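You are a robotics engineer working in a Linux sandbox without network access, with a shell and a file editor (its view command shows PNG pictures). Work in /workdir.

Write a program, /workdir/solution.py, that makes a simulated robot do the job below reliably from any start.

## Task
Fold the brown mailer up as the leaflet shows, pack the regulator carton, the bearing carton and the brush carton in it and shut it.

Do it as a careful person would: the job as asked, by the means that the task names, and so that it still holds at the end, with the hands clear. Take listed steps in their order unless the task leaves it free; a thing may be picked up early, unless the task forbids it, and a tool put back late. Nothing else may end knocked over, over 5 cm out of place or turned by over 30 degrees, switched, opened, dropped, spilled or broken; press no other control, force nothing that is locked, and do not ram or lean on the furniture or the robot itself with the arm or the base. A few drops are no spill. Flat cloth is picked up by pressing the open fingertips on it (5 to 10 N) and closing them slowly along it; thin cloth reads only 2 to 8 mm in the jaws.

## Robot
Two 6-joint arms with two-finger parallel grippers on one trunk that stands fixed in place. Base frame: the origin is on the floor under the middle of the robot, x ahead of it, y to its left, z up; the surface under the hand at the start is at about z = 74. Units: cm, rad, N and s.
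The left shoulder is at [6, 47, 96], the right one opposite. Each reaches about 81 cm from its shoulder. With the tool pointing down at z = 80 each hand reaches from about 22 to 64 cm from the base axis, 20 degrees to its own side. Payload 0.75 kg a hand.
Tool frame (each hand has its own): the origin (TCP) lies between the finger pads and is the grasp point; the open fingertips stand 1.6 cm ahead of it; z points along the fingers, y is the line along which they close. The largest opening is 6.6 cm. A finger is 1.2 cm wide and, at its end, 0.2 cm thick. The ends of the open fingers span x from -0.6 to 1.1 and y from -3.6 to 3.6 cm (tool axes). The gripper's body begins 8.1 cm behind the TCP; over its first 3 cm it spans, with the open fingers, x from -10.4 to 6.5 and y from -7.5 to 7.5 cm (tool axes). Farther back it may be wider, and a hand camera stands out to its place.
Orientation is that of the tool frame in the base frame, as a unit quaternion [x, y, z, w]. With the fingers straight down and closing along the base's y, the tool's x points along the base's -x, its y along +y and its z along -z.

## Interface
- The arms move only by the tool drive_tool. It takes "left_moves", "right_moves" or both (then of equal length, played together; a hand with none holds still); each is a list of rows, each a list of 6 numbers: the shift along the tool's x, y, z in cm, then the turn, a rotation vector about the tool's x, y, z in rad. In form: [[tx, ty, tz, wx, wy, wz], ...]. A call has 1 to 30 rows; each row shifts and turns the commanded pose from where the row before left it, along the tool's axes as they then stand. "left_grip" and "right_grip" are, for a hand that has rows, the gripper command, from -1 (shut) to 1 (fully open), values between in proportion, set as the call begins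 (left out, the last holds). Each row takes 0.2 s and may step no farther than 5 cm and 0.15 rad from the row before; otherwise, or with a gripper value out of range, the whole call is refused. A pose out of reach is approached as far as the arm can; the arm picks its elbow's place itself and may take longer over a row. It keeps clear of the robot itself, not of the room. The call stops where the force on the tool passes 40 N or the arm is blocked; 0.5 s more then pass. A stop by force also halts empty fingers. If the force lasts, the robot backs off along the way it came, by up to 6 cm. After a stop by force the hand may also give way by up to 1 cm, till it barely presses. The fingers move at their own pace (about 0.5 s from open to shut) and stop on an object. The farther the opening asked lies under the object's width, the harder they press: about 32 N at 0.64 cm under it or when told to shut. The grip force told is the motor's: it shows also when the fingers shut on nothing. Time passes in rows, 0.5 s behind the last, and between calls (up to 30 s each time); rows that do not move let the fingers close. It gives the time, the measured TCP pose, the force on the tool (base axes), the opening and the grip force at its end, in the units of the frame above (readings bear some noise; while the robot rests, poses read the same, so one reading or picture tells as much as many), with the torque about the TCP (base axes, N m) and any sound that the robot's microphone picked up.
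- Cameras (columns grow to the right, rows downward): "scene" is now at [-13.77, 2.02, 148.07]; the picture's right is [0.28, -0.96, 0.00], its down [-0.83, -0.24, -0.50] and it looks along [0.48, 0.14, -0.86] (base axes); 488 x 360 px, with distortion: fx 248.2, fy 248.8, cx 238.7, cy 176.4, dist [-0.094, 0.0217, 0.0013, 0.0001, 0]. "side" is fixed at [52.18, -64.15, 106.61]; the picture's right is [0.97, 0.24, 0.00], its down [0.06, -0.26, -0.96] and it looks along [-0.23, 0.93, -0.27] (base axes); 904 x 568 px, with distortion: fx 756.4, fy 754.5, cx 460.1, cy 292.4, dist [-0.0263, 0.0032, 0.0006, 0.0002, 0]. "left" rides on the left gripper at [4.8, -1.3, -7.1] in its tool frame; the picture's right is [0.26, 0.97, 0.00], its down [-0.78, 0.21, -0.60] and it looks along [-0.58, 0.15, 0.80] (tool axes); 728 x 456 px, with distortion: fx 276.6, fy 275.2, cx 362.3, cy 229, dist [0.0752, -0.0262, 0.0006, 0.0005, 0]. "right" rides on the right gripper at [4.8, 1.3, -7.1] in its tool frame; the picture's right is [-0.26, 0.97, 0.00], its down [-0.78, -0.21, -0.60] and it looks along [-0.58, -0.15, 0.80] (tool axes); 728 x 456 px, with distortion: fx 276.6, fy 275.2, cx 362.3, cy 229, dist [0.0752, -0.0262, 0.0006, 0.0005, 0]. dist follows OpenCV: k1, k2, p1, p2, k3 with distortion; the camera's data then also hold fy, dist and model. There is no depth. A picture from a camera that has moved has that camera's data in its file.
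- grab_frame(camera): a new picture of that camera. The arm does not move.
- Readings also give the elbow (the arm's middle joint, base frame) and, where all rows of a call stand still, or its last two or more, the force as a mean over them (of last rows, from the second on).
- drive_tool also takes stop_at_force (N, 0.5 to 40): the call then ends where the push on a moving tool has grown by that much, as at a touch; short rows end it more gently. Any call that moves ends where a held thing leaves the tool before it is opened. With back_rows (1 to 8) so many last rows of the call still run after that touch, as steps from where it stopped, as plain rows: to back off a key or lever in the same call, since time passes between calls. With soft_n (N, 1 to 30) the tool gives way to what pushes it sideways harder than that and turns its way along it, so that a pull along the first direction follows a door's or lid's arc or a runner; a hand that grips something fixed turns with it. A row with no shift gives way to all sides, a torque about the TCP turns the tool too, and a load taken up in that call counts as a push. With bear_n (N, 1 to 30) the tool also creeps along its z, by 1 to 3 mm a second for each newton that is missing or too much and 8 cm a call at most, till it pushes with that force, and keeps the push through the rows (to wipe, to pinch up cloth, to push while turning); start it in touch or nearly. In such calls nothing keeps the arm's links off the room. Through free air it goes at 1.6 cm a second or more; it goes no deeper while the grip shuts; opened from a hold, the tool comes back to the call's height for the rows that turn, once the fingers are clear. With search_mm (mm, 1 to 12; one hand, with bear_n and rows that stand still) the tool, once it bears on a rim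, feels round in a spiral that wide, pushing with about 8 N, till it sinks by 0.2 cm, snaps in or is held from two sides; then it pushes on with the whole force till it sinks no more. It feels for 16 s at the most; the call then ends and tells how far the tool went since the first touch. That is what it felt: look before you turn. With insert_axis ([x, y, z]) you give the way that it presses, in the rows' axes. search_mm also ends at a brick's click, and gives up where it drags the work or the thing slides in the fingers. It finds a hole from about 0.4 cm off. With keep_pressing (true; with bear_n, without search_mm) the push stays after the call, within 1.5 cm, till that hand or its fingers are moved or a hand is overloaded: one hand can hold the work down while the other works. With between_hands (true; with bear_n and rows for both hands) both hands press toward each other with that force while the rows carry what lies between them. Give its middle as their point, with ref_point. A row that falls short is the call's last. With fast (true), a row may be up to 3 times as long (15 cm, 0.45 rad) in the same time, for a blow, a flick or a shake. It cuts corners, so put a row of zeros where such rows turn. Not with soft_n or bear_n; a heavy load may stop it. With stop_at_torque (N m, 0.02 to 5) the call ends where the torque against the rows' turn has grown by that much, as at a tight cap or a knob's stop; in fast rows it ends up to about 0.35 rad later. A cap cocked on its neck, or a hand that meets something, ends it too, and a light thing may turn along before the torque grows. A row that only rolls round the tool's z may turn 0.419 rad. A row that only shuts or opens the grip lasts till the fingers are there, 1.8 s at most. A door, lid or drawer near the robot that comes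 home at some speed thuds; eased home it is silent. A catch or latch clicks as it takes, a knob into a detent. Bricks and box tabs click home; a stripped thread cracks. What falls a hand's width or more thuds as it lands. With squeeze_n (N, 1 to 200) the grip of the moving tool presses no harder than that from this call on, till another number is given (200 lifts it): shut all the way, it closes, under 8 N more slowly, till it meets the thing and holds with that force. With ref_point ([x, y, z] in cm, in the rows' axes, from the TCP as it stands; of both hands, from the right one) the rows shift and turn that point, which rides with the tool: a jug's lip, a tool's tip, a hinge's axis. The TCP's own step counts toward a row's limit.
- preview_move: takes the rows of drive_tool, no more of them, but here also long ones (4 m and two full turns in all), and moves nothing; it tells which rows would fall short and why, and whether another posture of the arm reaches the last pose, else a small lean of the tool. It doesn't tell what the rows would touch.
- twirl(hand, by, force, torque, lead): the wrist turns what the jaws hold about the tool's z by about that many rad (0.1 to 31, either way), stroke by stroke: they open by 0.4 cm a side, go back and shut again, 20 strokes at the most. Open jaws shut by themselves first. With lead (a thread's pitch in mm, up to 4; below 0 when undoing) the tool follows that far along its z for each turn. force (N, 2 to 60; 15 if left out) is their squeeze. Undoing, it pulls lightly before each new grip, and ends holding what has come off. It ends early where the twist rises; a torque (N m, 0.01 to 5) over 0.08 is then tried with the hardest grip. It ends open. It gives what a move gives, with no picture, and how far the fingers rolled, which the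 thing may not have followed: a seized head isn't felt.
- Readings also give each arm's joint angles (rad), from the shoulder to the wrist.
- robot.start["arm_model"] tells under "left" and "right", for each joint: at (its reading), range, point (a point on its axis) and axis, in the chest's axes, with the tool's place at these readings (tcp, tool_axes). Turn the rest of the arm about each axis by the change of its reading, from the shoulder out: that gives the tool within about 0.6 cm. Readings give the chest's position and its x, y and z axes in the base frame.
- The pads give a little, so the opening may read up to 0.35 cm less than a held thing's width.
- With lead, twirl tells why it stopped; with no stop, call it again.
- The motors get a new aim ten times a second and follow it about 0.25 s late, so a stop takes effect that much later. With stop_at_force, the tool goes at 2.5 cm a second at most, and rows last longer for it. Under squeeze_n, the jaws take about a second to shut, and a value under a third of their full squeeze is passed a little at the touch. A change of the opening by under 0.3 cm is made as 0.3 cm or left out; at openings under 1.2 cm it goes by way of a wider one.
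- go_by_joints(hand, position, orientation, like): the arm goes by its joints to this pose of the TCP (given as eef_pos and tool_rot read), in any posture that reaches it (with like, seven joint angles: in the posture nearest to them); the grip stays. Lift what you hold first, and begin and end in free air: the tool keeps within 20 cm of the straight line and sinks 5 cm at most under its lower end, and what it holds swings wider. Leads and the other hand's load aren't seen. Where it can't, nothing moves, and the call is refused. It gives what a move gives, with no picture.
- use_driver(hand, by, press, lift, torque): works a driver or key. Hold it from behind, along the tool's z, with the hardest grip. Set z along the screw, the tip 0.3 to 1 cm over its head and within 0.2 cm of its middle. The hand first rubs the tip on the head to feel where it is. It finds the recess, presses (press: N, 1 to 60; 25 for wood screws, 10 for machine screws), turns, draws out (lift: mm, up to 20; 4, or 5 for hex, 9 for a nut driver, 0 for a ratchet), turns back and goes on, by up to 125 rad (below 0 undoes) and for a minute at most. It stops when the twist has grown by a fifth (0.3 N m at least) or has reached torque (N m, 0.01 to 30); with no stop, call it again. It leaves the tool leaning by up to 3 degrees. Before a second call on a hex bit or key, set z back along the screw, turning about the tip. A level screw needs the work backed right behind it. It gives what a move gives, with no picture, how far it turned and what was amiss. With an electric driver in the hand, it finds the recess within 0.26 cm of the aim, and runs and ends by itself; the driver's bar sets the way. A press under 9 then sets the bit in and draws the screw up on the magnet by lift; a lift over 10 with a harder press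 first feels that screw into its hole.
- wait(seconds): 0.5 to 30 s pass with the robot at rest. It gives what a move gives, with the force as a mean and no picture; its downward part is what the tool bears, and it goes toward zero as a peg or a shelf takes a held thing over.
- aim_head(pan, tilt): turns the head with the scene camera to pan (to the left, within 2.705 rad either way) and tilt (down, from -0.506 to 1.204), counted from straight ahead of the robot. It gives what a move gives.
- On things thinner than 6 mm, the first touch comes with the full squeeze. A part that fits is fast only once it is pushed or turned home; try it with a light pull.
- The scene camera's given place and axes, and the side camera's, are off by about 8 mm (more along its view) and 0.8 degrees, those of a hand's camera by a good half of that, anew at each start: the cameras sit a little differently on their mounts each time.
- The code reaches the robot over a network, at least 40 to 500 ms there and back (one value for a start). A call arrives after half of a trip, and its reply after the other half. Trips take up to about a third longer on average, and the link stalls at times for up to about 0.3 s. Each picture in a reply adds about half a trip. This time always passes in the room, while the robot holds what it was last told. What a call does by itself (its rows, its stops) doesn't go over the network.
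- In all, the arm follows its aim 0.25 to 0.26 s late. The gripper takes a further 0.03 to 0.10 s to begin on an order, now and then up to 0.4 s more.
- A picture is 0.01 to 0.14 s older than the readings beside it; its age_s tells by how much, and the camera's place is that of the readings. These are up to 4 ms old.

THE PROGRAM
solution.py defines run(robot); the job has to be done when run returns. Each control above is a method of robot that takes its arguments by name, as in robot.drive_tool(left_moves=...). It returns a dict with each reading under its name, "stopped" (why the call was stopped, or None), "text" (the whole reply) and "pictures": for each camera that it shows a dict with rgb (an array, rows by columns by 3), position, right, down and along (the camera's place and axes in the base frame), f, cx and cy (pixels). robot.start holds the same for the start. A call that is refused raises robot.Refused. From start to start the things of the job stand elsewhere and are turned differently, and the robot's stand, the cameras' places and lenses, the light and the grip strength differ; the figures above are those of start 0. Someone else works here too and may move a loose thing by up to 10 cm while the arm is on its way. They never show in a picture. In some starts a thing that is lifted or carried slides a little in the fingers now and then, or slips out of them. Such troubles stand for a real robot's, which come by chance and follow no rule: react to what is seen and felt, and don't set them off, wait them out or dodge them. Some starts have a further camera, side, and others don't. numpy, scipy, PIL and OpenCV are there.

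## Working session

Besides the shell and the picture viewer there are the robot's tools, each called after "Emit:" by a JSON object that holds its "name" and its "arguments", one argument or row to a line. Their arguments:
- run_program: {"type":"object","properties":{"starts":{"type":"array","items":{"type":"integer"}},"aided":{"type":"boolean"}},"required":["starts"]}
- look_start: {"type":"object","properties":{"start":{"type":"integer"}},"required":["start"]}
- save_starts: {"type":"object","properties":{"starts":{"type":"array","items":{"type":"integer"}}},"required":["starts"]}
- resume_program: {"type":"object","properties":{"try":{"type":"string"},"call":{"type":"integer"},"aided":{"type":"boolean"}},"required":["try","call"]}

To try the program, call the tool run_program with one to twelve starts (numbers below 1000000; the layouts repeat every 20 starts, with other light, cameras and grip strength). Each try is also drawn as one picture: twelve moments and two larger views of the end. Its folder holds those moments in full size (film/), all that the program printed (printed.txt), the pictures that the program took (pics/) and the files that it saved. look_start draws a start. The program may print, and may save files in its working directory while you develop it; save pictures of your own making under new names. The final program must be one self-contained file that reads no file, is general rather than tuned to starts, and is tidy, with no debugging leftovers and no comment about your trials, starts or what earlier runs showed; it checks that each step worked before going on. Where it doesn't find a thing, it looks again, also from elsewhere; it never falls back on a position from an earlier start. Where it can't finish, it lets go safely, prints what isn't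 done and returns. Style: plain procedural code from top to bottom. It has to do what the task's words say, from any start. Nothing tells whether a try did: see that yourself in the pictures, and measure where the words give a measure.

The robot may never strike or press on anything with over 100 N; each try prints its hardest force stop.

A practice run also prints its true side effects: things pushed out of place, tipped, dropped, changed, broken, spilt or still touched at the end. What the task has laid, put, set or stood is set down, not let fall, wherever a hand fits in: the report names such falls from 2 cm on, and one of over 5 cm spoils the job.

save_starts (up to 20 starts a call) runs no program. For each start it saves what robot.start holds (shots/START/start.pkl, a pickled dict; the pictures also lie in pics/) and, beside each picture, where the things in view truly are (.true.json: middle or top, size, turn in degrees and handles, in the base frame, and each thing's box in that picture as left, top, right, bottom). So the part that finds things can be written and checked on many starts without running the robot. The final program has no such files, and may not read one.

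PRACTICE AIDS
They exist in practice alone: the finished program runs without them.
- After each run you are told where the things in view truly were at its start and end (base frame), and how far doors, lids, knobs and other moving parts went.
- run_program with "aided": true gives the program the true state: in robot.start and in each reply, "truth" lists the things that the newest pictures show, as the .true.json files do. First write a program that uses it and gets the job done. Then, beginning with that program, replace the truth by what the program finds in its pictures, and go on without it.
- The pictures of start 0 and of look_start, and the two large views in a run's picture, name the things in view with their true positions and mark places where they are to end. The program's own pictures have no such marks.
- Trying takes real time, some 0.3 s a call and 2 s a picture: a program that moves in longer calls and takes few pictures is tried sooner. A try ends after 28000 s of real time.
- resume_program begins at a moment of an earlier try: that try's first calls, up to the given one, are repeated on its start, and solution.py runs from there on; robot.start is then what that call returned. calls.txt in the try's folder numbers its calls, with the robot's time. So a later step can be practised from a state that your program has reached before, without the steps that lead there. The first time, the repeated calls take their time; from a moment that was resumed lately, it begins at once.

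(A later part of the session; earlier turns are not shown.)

```bash
cd /workdir; cut -c1-420 runs/038_start10/log.txt | sed 's/rfe=[0-9.]* rbe=[0-9.]*//; s/\[38\.[0-9], [67]\.[0-9], 74\.[12]\]//' 
```

```text
167 r aim [ 8.5 -2.2  7.3] err [ 0.2   0.06 -0.36] F [-2.  0.  5.] w 0.0 heard: click, click
    167 on [ 8.7  -2.14  6.94]  -92.0 0 fw=88.9 bw=86.3 row=89.7 low=0.5 rwt=81.2 riw=98.1
    168 10 [ 8.69 -2.14  6.92]  -92.0 0 fw=88.9 bw=87.9 row=89.8 low=0.5 rwt=81.2 riw=98.1
    169 20 [ 8.64 -2.14  6.88]  -92.0 0 fw=88.9 bw=88.0 row=90.4 low=0.5 rwt=81.2 riw=98.1
['stopped', 'text', 'time', 'left_eef_pos', 'left_tool_rot', 'left_contact_force', 'left_moment', 'left_grip_width', 'left_finger_force', 'left_joint angles', 'left_elbow', 'right_eef_pos', 'right_tool_rot', 'right_contact_force', 'right_moment', 'right_grip_width', 'right_finger_force', 'right_joint angles', 'right_elbow', "right joints allow a turn about the tool's z of", 'chest position', 'chest axes', 'head pan, 
right_elbow: [19.81, -24.89, 112.0]
right joints allow a turn about the tool's z of: [5.061, -0.873]
chest position: [-0.02, 0.0, 95.99]
chest axes: [[1.0, 0.0, 0.0003], [0.0, 1.0, 0.0001], [-0.0003, -0.0001, 1.0]]
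head pan, tilt: [-0.164, 0.752]
    170 seated  -92.0 0 fw=89.0 bw=88.0 row=89.6 low=0.5 rwt=81.3 riw=98.1
    175 held 0.24  -92.0 0 fw=89.1 bw=88.1 row=89.6 low=0.5  lfe=87.6 lbe=80.6 rwt=81.3 llw=5.6 l=1.1 tf=0.5 rlw=-0.8 riw=98.0
    176 pressed  -92.0 0 fw=89.1 bw=88.1 row=89.6 low=0.5  lfe=87.6 lbe=80.6 rwt=81.3 llw=5.6 l=1.1 tf=0.5 rlw=-0.8 riw=98.0
    177 left alone  -92.0 0 fw=89.1 bw=88.2 row=89.6 low=0.5  lfe=87.6 lbe=80.6 rwt=81.3 llw=5.6 l=1.0 tf=0.5 rlw=-0.8 riw=98.0
MARK h2 179 t 387.7
  edge 1.07 -0.23 z -0.01 0.04 load 4.0 2.2
   force 9.5 load 10.0 [0.11 0.03 0.05]
    186 6 load 9.5 [0.11 0.05 0.66]  -92.0 0 fw=89.3 bw=88.2 row=89.6 low=2.5 rwt=81.3 riw=98.0
    187 12 load 6.0 [0.14 0.09 1.45]  -92.0 0 fw=89.3 bw=88.2 row=89.6 low=3.0 rwt=81.3 lwt=2.9 liw=2.7 riw=98.0
    188 25 load 6.0 [0.62 0.09 2.91]  -92.0 0 fw=89.3 bw=88.2 row=89.6 low=0.5 rwt=81.3 lwt=11.7 liw=11.6 riw=98.0
    189 36 load 5.0 [1.27 0.08 4.13]  -92.0 0 fw=89.4 bw=88.2 row=89.6 rwt=81.3 lwt=19.7 liw=15.5 riw=98.0
    190 68 load 1.5 [4.3  0.21 5.57]  -92.0 0 fw=89.4 bw=88.2 row=89.6 low=4.6 rwt=81.3 lwt=21.8 liw=40.5 riw=98.0
    191 low  -92.0 0 fw=89.4 bw=88.3 row=89.6 rwt=81.3 lwt=7.5 liw=17.5 riw=98.0
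    193 pinch 0.2  -92.0 0 fw=89.5 bw=88.3 row=89.6 low=7.4 rwt=81.3 lwt=25.0 liw=56.7 riw=98.0
    194 60  -91.0 0 fw=89.9 bw=88.3 row=89.6 low=61.5  lfe=87.5 lbe=86.4 rwt=81.3 lwt=7.8 liw=20.0 riw=98.0
    195 90 [38.2, 7.0, 74.3] -92.0 1 fw=90.0 bw=88.3 row=89.6 low=86.3  lfe=89.3 lbe=89.1 rwt=81.3 lwt=3.3 liw=1.2 riw=98.0
    198 free  -91.0 1 fw=90.0 bw=88.1 row=89.6 low=48.9  lfe=87.7 lbe=84.8 rwt=81.3 lwt=10.4 liw=20.0 riw=98.0
MARK s3 198 t 424.6
    201 first w 6.57 0.0 [-9.9 -2.2  9.2]  -91.0 0 fw=89.8 bw=88.1 row=89.6 low=89.9  lfe=89.5 lbe=89.5 rwt=81.3 lwt=14.9 liw=28.9 riw=98.0
    202 flat w 6.57 0.0 [-7.  -1.8  6.9]  -91.0 0 fw=89.8 bw=88.1 row=89.6 low=90.4  lfe=90.0 lbe=90.0 rwt=81.3 lwt=37.8 liw=52.3 riw=98.0
    203 5.7 w 5.67 0.0 [-6.5 -2.   5.5]  -91.0 0 fw=89.8 bw=88.1 row=89.6 low=90.3  lfe=89.8 lbe=89.9 rwt=81.3 lwt=46.8 liw=63.2 riw=98.0
    204 4.8 w 4.79 0.5 [-6.6 -2.   3.7]  -91.0 0 fw=89.7 bw=88.1 row=89.6 low=90.2  lfe=89.8 lbe=89.8 rwt=81.3 lwt=62.9 liw=70.6 riw=98.0
    205 4.0 w 4.04 0.7 [-7.  -1.9  2.5]  -91.0 0 fw=89.7 bw=88.1 row=89.6 low=87.7  lfe=89.3 lbe=89.3 rwt=81.3 lwt=71.1 liw=77.3 riw=98.0
    206 3.2 w 3.08 1.1 [-7.5 -1.9  1.9]  -91.0 0 fw=89.7 bw=88.2 row=89.6 low=88.6  lfe=89.4 lbe=89.4 rwt=81.3 lwt=75.6 liw=84.1 riw=98.0
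    207 shut w 0.82 24.5 [-8.6 -2.6  1.9] [37.9, 7.2, 74.2] -89.0 0 fw=89.8 bw=88.2 row=89.6 low=90.0  lfe=89.6 lbe=89.6 rwt=81.3 lwt=69.3 liw=110.7 riw=98.0
    208 wait w 0.82 23.9 [-8.6 -2.6  1.9] [37.9, 7.2, 74.2] -89.0 0 fw=89.8 bw=88.2 row=89.6 low=90.0  lfe=89.6 lbe=89.6 rwt=81.3 lwt=69.3 liw=110.8 riw=98.0
    209 down w 0.82 23.8 [-8.6 -2.5  1.8] [37.9, 7.2, 74.1] -89.0 0 fw=89.7 bw=88.2 row=89.6 low=90.3  lfe=89.8 lbe=89.8 rwt=81.3 lwt=69.5 liw=110.6 riw=98.0
    211 opened w 3.55 0.3 [-8.9 -2.6  1.5] [37.9, 7.2, 74.1] -89.0 0 fw=89.8 bw=88.2 row=89.6 low=89.4  lfe=89.5 lbe=89.5 rwt=81.3 lwt=66.2 liw=104.3 riw=98.0
    212 free [37.9, 7.2, 74.2] -90.0 0 fw=89.8 bw=88.2 row=89.6 low=50.8  lfe=87.8 lbe=85.2 rwt=81.3 llw=5.6 l=0.9 tf=0.5 lwt=38.9 liw=61.9 rlw=-0.8 riw=98.0
    214 on [-8.64 -2.32  7.28] [37.9, 7.2, 74.1] -90.0 0 fw=89.8 bw=88.2 row=89.6 low=47.1 rwt=81.4 lwt=45.9 liw=74.3 riw=98.0
    215 10 [-8.64 -2.32  7.27] [37.9, 7.2, 74.1] -90.0 0 fw=89.8 bw=88.2 row=89.6 low=47.1 rwt=81.4 lwt=45.9 liw=74.3 riw=98.0
    216 20 [-8.64 -2.32  7.25] [37.9, 7.2, 74.1] -90.0 0 fw=89.7 bw=88.2 row=89.6 low=47.0 rwt=81.4 lwt=45.9 liw=74.3 riw=98.0
['stopped', 'text', 'time', 'left_eef_pos', 'left_tool_rot', 'left_contact_force', 'left_moment', 'left_grip_width', 'left_finger_force', 'left_joint angles', 'left_elbow', 'right_eef_pos', 'right_tool_rot', 'right_contact_force', 'right_moment', 'right_grip_width', 'right_finger_force', 'right_joint angles', 'right_elbow', "left joints allow a turn about the tool's z of", 'chest position', 'chest axes', 'head pan, t
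right_elbow: [18.0, -26.03, 114.7]
left joints allow a turn about the tool's z of: [0.698, -5.236]
chest position: [-0.02, 0.01, 95.99]
chest axes: [[1.0, 0.0, 0.0003], [0.0, 1.0, 0.0], [-0.0003, 0.0, 1.0]]
head pan, tilt: [-0.164, 0.752]
    217 seated [37.9, 7.2, 74.1] -90.0 0 fw=89.7 bw=88.2 row=89.6 low=47.2 rwt=81.4 lwt=38.9 liw=61.9 riw=98.0
    218 left alone [37.9, 7.1, 74.1] -89.0 0 fw=89.7 bw=88.2 row=89.6 low=47.0  lfe=87.7 lbe=84.6 rwt=81.5 llw=5.6 l=0.9 tf=0.5 lwt=38.7 liw=61.7 rlw=-0.8 riw=97.9
    223 end [37.9, 7.1, 74.1] -89.0 0 fw=89.7 bw=88.3 row=89.6 low=47.0  lfe=87.7 lbe=84.6 rwt=81.5 llw=5.6 l=0.9 tf=0.4 lwt=38.7 liw=61.7 rlw=-0.8 riw=97.9
MARK box 223 t 473.0
```

```bash
cd /workdir && ls && wc -l *.py
```

```text
__pycache__
dev.py
dry.py
geo.py
kin.py
matplotlib_free.py
mot.py
mot0.py
pics
plan.py
runs
shots
show.py
solution.py
start0
steps.py
tmp
tools_mont.py
vis0.py
   23 dev.py
  101 dry.py
   25 geo.py
   48 kin.py
    5 matplotlib_free.py
  118 mot.py
   39 mot0.py
   73 plan.py
   11 show.py
    9 solution.py
  218 steps.py
   11 tools_mont.py
   56 vis0.py
  737 total
```

```bash
cd /workdir && cat mot.py && cat geo.py && cat kin.py
```

```text
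import numpy as np, pickle, re
from kin import *
S = {}
STIFF = np.array([80., 280., 300., 40., 130., 20.])
SLACK = np.array([0.002, 0.010, 0.009, 0.005, 0.006, 0.004])
TABLE = 74.0
UP = np.array([0, 0, 1.])
OTHER = {'left': 'right', 'right': 'left'}
def V(*a): return np.array(a, float)
def unit(v):
    v = np.asarray(v, float); return v / np.linalg.norm(v)
def cs(a): return np.cos(np.radians(a)), np.sin(np.radians(a))
def turn(axis, a): return Rot.from_rotvec(np.radians(a) * unit(axis)).as_matrix()
def note(*a):
    if 'fake' in S: return
    print(*[np.round(x, 2) if isinstance(x, (np.ndarray, float)) else x for x in a], file=S['file'], flush=True)
def keep(r):
    S['calls'] += 1
    if 'left_eef_pos' in r: S['r'] = {k: v for k, v in r.items() if k != 'pictures'}
    if 'truth' in r: S['T'].update({t['name'].replace('brown mailer', '').strip(): t for t in r['truth']})
    return r
def mark(name):
    S["stage"] = "after " + name
    if 'fake' in S: return
    note('MARK', name, S['calls'], 't', S['r']['time'])
    pickle.dump({k: v for k, v in S.items() if k != 'file'}, open(f'mark_{name}.pkl', 'wb'))
def restore(path):
    S.update(pickle.load(open(path, 'rb'))); S['file'] = open('log.txt', 'w')
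def snap(tag):
    if 'fake' in S: S['fake'].check(tag)
    if 'fake' in S and tag in S['fake'].want: S['fake'].snap(tag)
def begin(robot):
    S.update(calls=-1, file=open('log.txt', 'w') if 'fake' not in S else None, T={}, ang={}, touching={}, moving=(), verbose=0); keep(robot.start)
    S['cmd'] = {h: pose(robot.start, h) for h in SIDE}
    S['off'] = {h: np.zeros(6) for h in SIDE}
    S['lead'] = {h: np.zeros(6) for h in SIDE}
    S['aim'] = {h: q_now(h) for h in SIDE}
    S['push'] = {h: np.zeros(3) for h in SIDE}
def q_now(h):
    q = joints(S['r'], h); p = fk(h, q)[0]
    return q + np.linalg.pinv(jac(h, q, p)[:3], 0.05) @ (S['r'][h + '_eef_pos'] - p) + S['off'][h]
def tip_of(h, q):
    p, R = fk(h, q); return p + 1.6 * R[:, 2], R
def tip(h): return tip_of(h, q_now(h))
def aim(h): return (*tip_of(h, S['aim'][h]), S['push'][h])
def between(a, b, t):
    w = Rot.from_matrix(a[1].T @ b[1]).as_rotvec()
    fa, fb = [x[2] if len(x) > 2 else np.zeros(3) for x in (a, b)]
    return a[0] + (b[0] - a[0]) * t, a[1] @ Rot.from_rotvec(w * t).as_matrix(), fa + (fb - fa) * t
def steps(a, b, step, turn=0.105):
    fa, fb = [x[2] if len(x) > 2 else np.zeros(3) for x in (a, b)]
    return int(max(1, np.ceil(np.linalg.norm(b[0]-a[0]) / step + np.linalg.norm((fb - fa) * (1, 1, 0.5)) / 7), np.ceil(Rot.from_matrix(a[1].T @ b[1]).magnitude() / turn)))
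def solve(h, t, near=None):
    q = ik(h, t[0] - 1.6 * t[1][:, 2], t[1], near)
    if q is None or (q - S['off'][h] < Q_LOW).any() or (q - S['off'][h] > Q_HIGH).any(): raise ValueError(f'{h} cannot reach {t[0].round(1)} {t[1][:,2].round(2)} {q}')
    return q
def move(robot, paths, grips={}, step=3.0, free=False, **opt):
    dense = {h: [aim(h)] for h in paths}
    for k in range(max(len(v) for v in paths.values())):
        ends = {h: (dense[h][-1], v[min(k, len(v)-1)]) for h, v in paths.items()}
        n = max(steps(a, b, step) for a, b in ends.values())
        for h, (a, b) in ends.items():
            dense[h] += [between(a, b, (i+1)/n) for i in range(n)]
    plan = {}
    for h, v in dense.items():
        q, lead = S['aim'][h], S['lead'][h]; plan[h] = [(q, lead, S['cmd'][h], None)]
        for t in v[1:]:
            q2 = solve(h, t, q); lead = np.clip(lead + 4 * (q2 - q), -SLACK, SLACK); q = q2
            plan[h].append((q, lead, fk(h, q + lead - S['off'][h] + jac(h, q, t[0])[:3].T @ t[2] / 100 / STIFF), t[2]))
    for i0 in range(0, len(v) - 1, 30):
        args = dict(opt); S['rows'] = {}
        for h, v in plan.items():
            seg = [s[2] for s in v[i0:i0+31]]; S['rows'][h] = [s[0] for s in v[i0+1:i0+31]]
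            args[h+'_moves'] = [[round(float(x), 5) for x in (*(a[1].T @ (b[0]-a[0])), *Rot.from_matrix(a[1].T @ b[1]).as_rotvec())] for a, b in zip(seg, seg[1:])]
            S['aim'][h], S['lead'][h], S['cmd'][h], S['push'][h] = v[i0 + len(seg) - 1]
            if h in grips: args[h+'_grip'] = grips[h]
        r = keep(robot.drive_tool(**args))
        extra = [l for l in r['text'].split('\n') if not re.match(r'stops so far|left_|right_|chest|head|time|(left|right) joints', l)]
        for h in (paths if S['verbose'] or extra else []): note(S['calls'], h[0], 'aim', local(aim(h)[0]), 'err', (tip(h)[0] - aim(h)[0]) @ rz(S['box'][2]), 'F', (r[h+'_contact_force'] @ rz(S['box'][2])).round(0), 'w', r[h+'_grip_width'], *[e[:110] for e in extra])
        if r['stopped'] or 'short by' in r['text']:
            for h in SIDE:
                if h in paths or S['push'][h].any(): S['aim'][h], S['cmd'][h], S['lead'][h], S['push'][h] = q_now(h), pose(r, h), np.zeros(6), np.zeros(3)
            for h in paths:
                row = re.search(r'in row (\d+)', r['text'])
                if row and "row's line" in r['text']:
                    a, b = [s[2] for s in plan[h][i0 + int(row[1]) - 1:][:2]]
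                    d = b[0] - a[0]
                    S['cmd'][h] = (a[0] + d * (d @ (pose(r, h)[0] - a[0])) / (d @ d + 1e-9), b[1])
            return False
    if free:
        for h in paths:
            S['cmd'][h] = between(S['cmd'][h], fk(h, q_now(h) - S['off'][h] + S['lead'][h]), 0.7)[:2]
    return True
def look(robot, c):
    return keep(robot.grab_frame(camera=c))['pictures'][c]
def local(p): return (p - V(*S['box'][:2], TABLE)) @ rz(S['box'][2])
def at(p, R, f=(0, 0, 0)):
    B = rz(S['box'][2]); return V(*S['box'][:2], TABLE) + B @ p, B @ R, B @ f
def sign(h): return -SIDE[h]
def tool(h, yaw, tilt, roll=0):
    s = sign(h); (c, n), (ct, st) = cs(yaw), cs(tilt)
    z, x = -V(s * c * st, n * st, ct), V(s * n, -c, 0)
    return np.column_stack([x, np.cross(z, x), z]) @ rz(np.radians(-s * roll))
def swing(h, t):
    a, b = S['aim'][h], solve(h, t)
    return [tip_of(h, a + (b - a) * k) for k in np.linspace(0, 1, 2 + int(np.abs(b - a).max() / 0.11))[1:]]
def lifted(t, d, back=0): return t[0] + UP * d - t[1][:, 2] * back, t[1]
def feel(robot, h, force, shift=(0, 0, 0)):
    p, R = tip(h); S['aim'][h] = q_now(h); S['lead'][h] = np.zeros(6)
    return move(robot, {h: [(p + shift, R, np.asarray(force, float))]})
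def rep(tag, *names):
    T = S['T']; m = T['']
    short = lambda n: ''.join(w[0] for w in n.split())
    note('   ', S['calls'], tag, m['centre'], m['yaw'], m['tilt'], ' '.join(f"{short(n)}={t['now']}" for n, t in T.items() if 'now' in t and abs(t['now']) > 0.25 and (not names or any(k in n for k in names))))
def true_box():
    if 'fake' in S: return
    T = S['T']; ax = T['right outer wall']['axis']; a, b = V(*T['right outer wall']['pivot']), V(*T['left outer wall']['pivot'])
    yaw = np.arctan2(*(a - b)[1::-1]); S['box'] = V(*T['']['centre'][:2], np.radians(T['']['yaw']) if abs(np.degrees(yaw) - T['']['yaw']) > 0.7 else yaw)
import numpy as np
from scipy.spatial.transform import Rotation as Rot
def sym(P): return [(u, v) for u, v in P] + [(-u, v) for u, v in P[::-1]]
PANELS = {'base': (None, (0, 0), (0, 1), sym([(8.82, -5.65), (8.82, 5.65)])),
 'front': ('base', (0, -5.65), (0, -1), sym([(8.5, -5.65), (8.5, -12.55), (1.05, -12.55), (0.7, -11.8), (0.1, -11.5)])),
 'back': ('base', (0, 5.65), (0, 1), sym([(8.5, 5.65), (8.5, 12.55)])),
 'lid': ('back', (0, 12.55), (0, 1), sym([(7.7, 12.55), (7.7, 23.51)])),
 'tuck': ('lid', (0, 23.51), (0, 1), sym([(7.26, 23.51), (7.26, 27.4), (7.08, 28.3), (6.6, 29.05), (5.9, 29.55), (5.0, 29.72)]))}
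for s, n in ((1, 'R'), (-1, 'L')):
    m = lambda P, t=1: [(s * u, t * v) for u, v in P]
    for t, w in ((-1, 'front'), (1, 'back')):
        PANELS[w + 'ear' + n] = (w, (8.5 * s, 0), (s, 0), m([(8.5, 5.83), (13.8, 5.83), (13.8, 10.73), (11.35, 12.13), (8.5, 12.3)], t))
    PANELS['outer' + n] = ('base', (8.82 * s, 0), (s, 0), m([(8.82, -5.78), (15.72, -5.78), (15.72, 5.78), (8.82, 5.78)]))
    PANELS['top' + n] = ('outer' + n, (15.72 * s, 0), (s, 0), m([(15.72, -5.45), (16.4, -5.45), (16.4, 5.45), (15.72, 5.45)]))
    PANELS['inner' + n] = ('top' + n, (16.4 * s, 0), (s, 0), m([(16.4, -5.4), (23.18, -5.1), (23.18, 5.1), (16.4, 5.4)]))
    PANELS['wing' + n] = ('lid', (7.7 * s, 0), (s, 0), m([(7.7, 12.7), (9.62, 13.23), (11.24, 14.37), (12.63, 15.88), (13.72, 17.49), (13.71, 20.69), (7.7, 22.8)]))
def fold(name, ang):
    if name == 'base': return np.eye(3), np.zeros(3)
    parent, at, out, _ = PANELS[name]
    R0, t0 = fold(parent, ang); at = np.array([*at, 0.15])
    R = Rot.from_rotvec(np.radians(ang.get(name, 0)) * np.array([out[1], -out[0], 0.])).as_matrix()
    return R0 @ R, R0 @ (at - R @ at) + t0
def corners(name, ang):
    R, t = fold(name, ang); P = np.array(PANELS[name][3], float)
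    return np.c_[P, np.full(len(P), 0.15)] @ R.T + t
import numpy as np
from scipy.spatial.transform import Rotation as Rot

SIDE = {'left': 1.0, 'right': -1.0}
UPPER, BEND, FORE, HAND = 30.594, 0.1974, 30.0, 19.97
Q_LOW = np.array([-3.05, -1.81, 0.035, -3.05, -1.83, -3.05])
Q_HIGH = np.array([3.05, 1.221, 3.10, 3.05, 2.19, 3.05])

def rx(a):
    c, s = np.cos(a), np.sin(a); return np.array([[1, 0, 0], [0, c, -s], [0, s, c]])
def ry(a):
    c, s = np.cos(a), np.sin(a); return np.array([[c, 0, s], [0, 1, 0], [-s, 0, c]])
def rz(a):
    c, s = np.cos(a), np.sin(a); return np.array([[c, -s, 0], [s, c, 0], [0, 0, 1]])
def shoulder(h): return np.array([6.0, 47.0 * SIDE[h], 96.0])
def fk(h, q, links=False):
    s = -SIDE[h]
    A = rz(s * q[0])
    e = shoulder(h) + A @ ry(q[1] + BEND) @ [0, 0, UPPER]
    F = A @ ry(q[1] + q[2])
    w = e + F[:, 2] * FORE
    R = F @ rz(s * q[3]) @ ry(q[4]) @ rz(s * q[5])
    if links: return e, w, w + R[:, 2] * HAND, R
    return w + R[:, 2] * HAND, R
def ik(h, p, R, near=None):
    s = -SIDE[h]
    d = np.asarray(p) - R[:, 2] * HAND - shoulder(h)
    az = np.arctan2(d[1], d[0]); r = np.hypot(d[0], d[1]); L = np.hypot(r, d[2])
    if L > UPPER + FORE - 0.02: return None
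    up = np.arctan2(r, d[2]) - np.arccos(np.clip((UPPER**2 + L*L - FORE**2) / (2*UPPER*L), -1, 1))
    fo = np.arctan2(r - UPPER*np.sin(up), d[2] - UPPER*np.cos(up))
    M = (rz(az) @ ry(fo)).T @ R
    b = np.arccos(np.clip(M[2, 2], -1, 1)); a = np.arctan2(M[1, 2], M[0, 2]); c = np.arctan2(M[2, 1], -M[2, 0])
    wrap = lambda x: (x + np.pi) % (2*np.pi) - np.pi
    c1 = np.array([s*az, up - BEND, fo - up + BEND, s*a, b, s*c])
    c2 = np.array([s*az, up - BEND, fo - up + BEND, s*wrap(a+np.pi), -b, s*wrap(c+np.pi)])
    if near is None: return c1
    return min((c1, c2), key=lambda q: np.abs(q - near).sum())
def joints(r, h): return np.array(r[h + '_joint angles'])[[0, 1, 3, 4, 5, 6]]
def pose(r, h): return np.array(r[h + '_eef_pos']), Rot.from_quat(r[h + '_tool_rot']).as_matrix()
def axes(h, q):
    s = -SIDE[h]
    A = rz(s * q[0]); F = A @ ry(q[1] + q[2]); G = F @ rz(s * q[3]); R = G @ ry(q[4])
    e, w, p, _ = fk(h, q, True)
    return np.array([[0, 0, s], A[:, 1], A[:, 1], s * F[:, 2], G[:, 1], s * R[:, 2]]), np.array([shoulder(h), shoulder(h), e, w, w, w])
def jac(h, q, p):
    a, o = axes(h, q)
    return np.vstack([np.cross(a, p - o).T, a.T])
```

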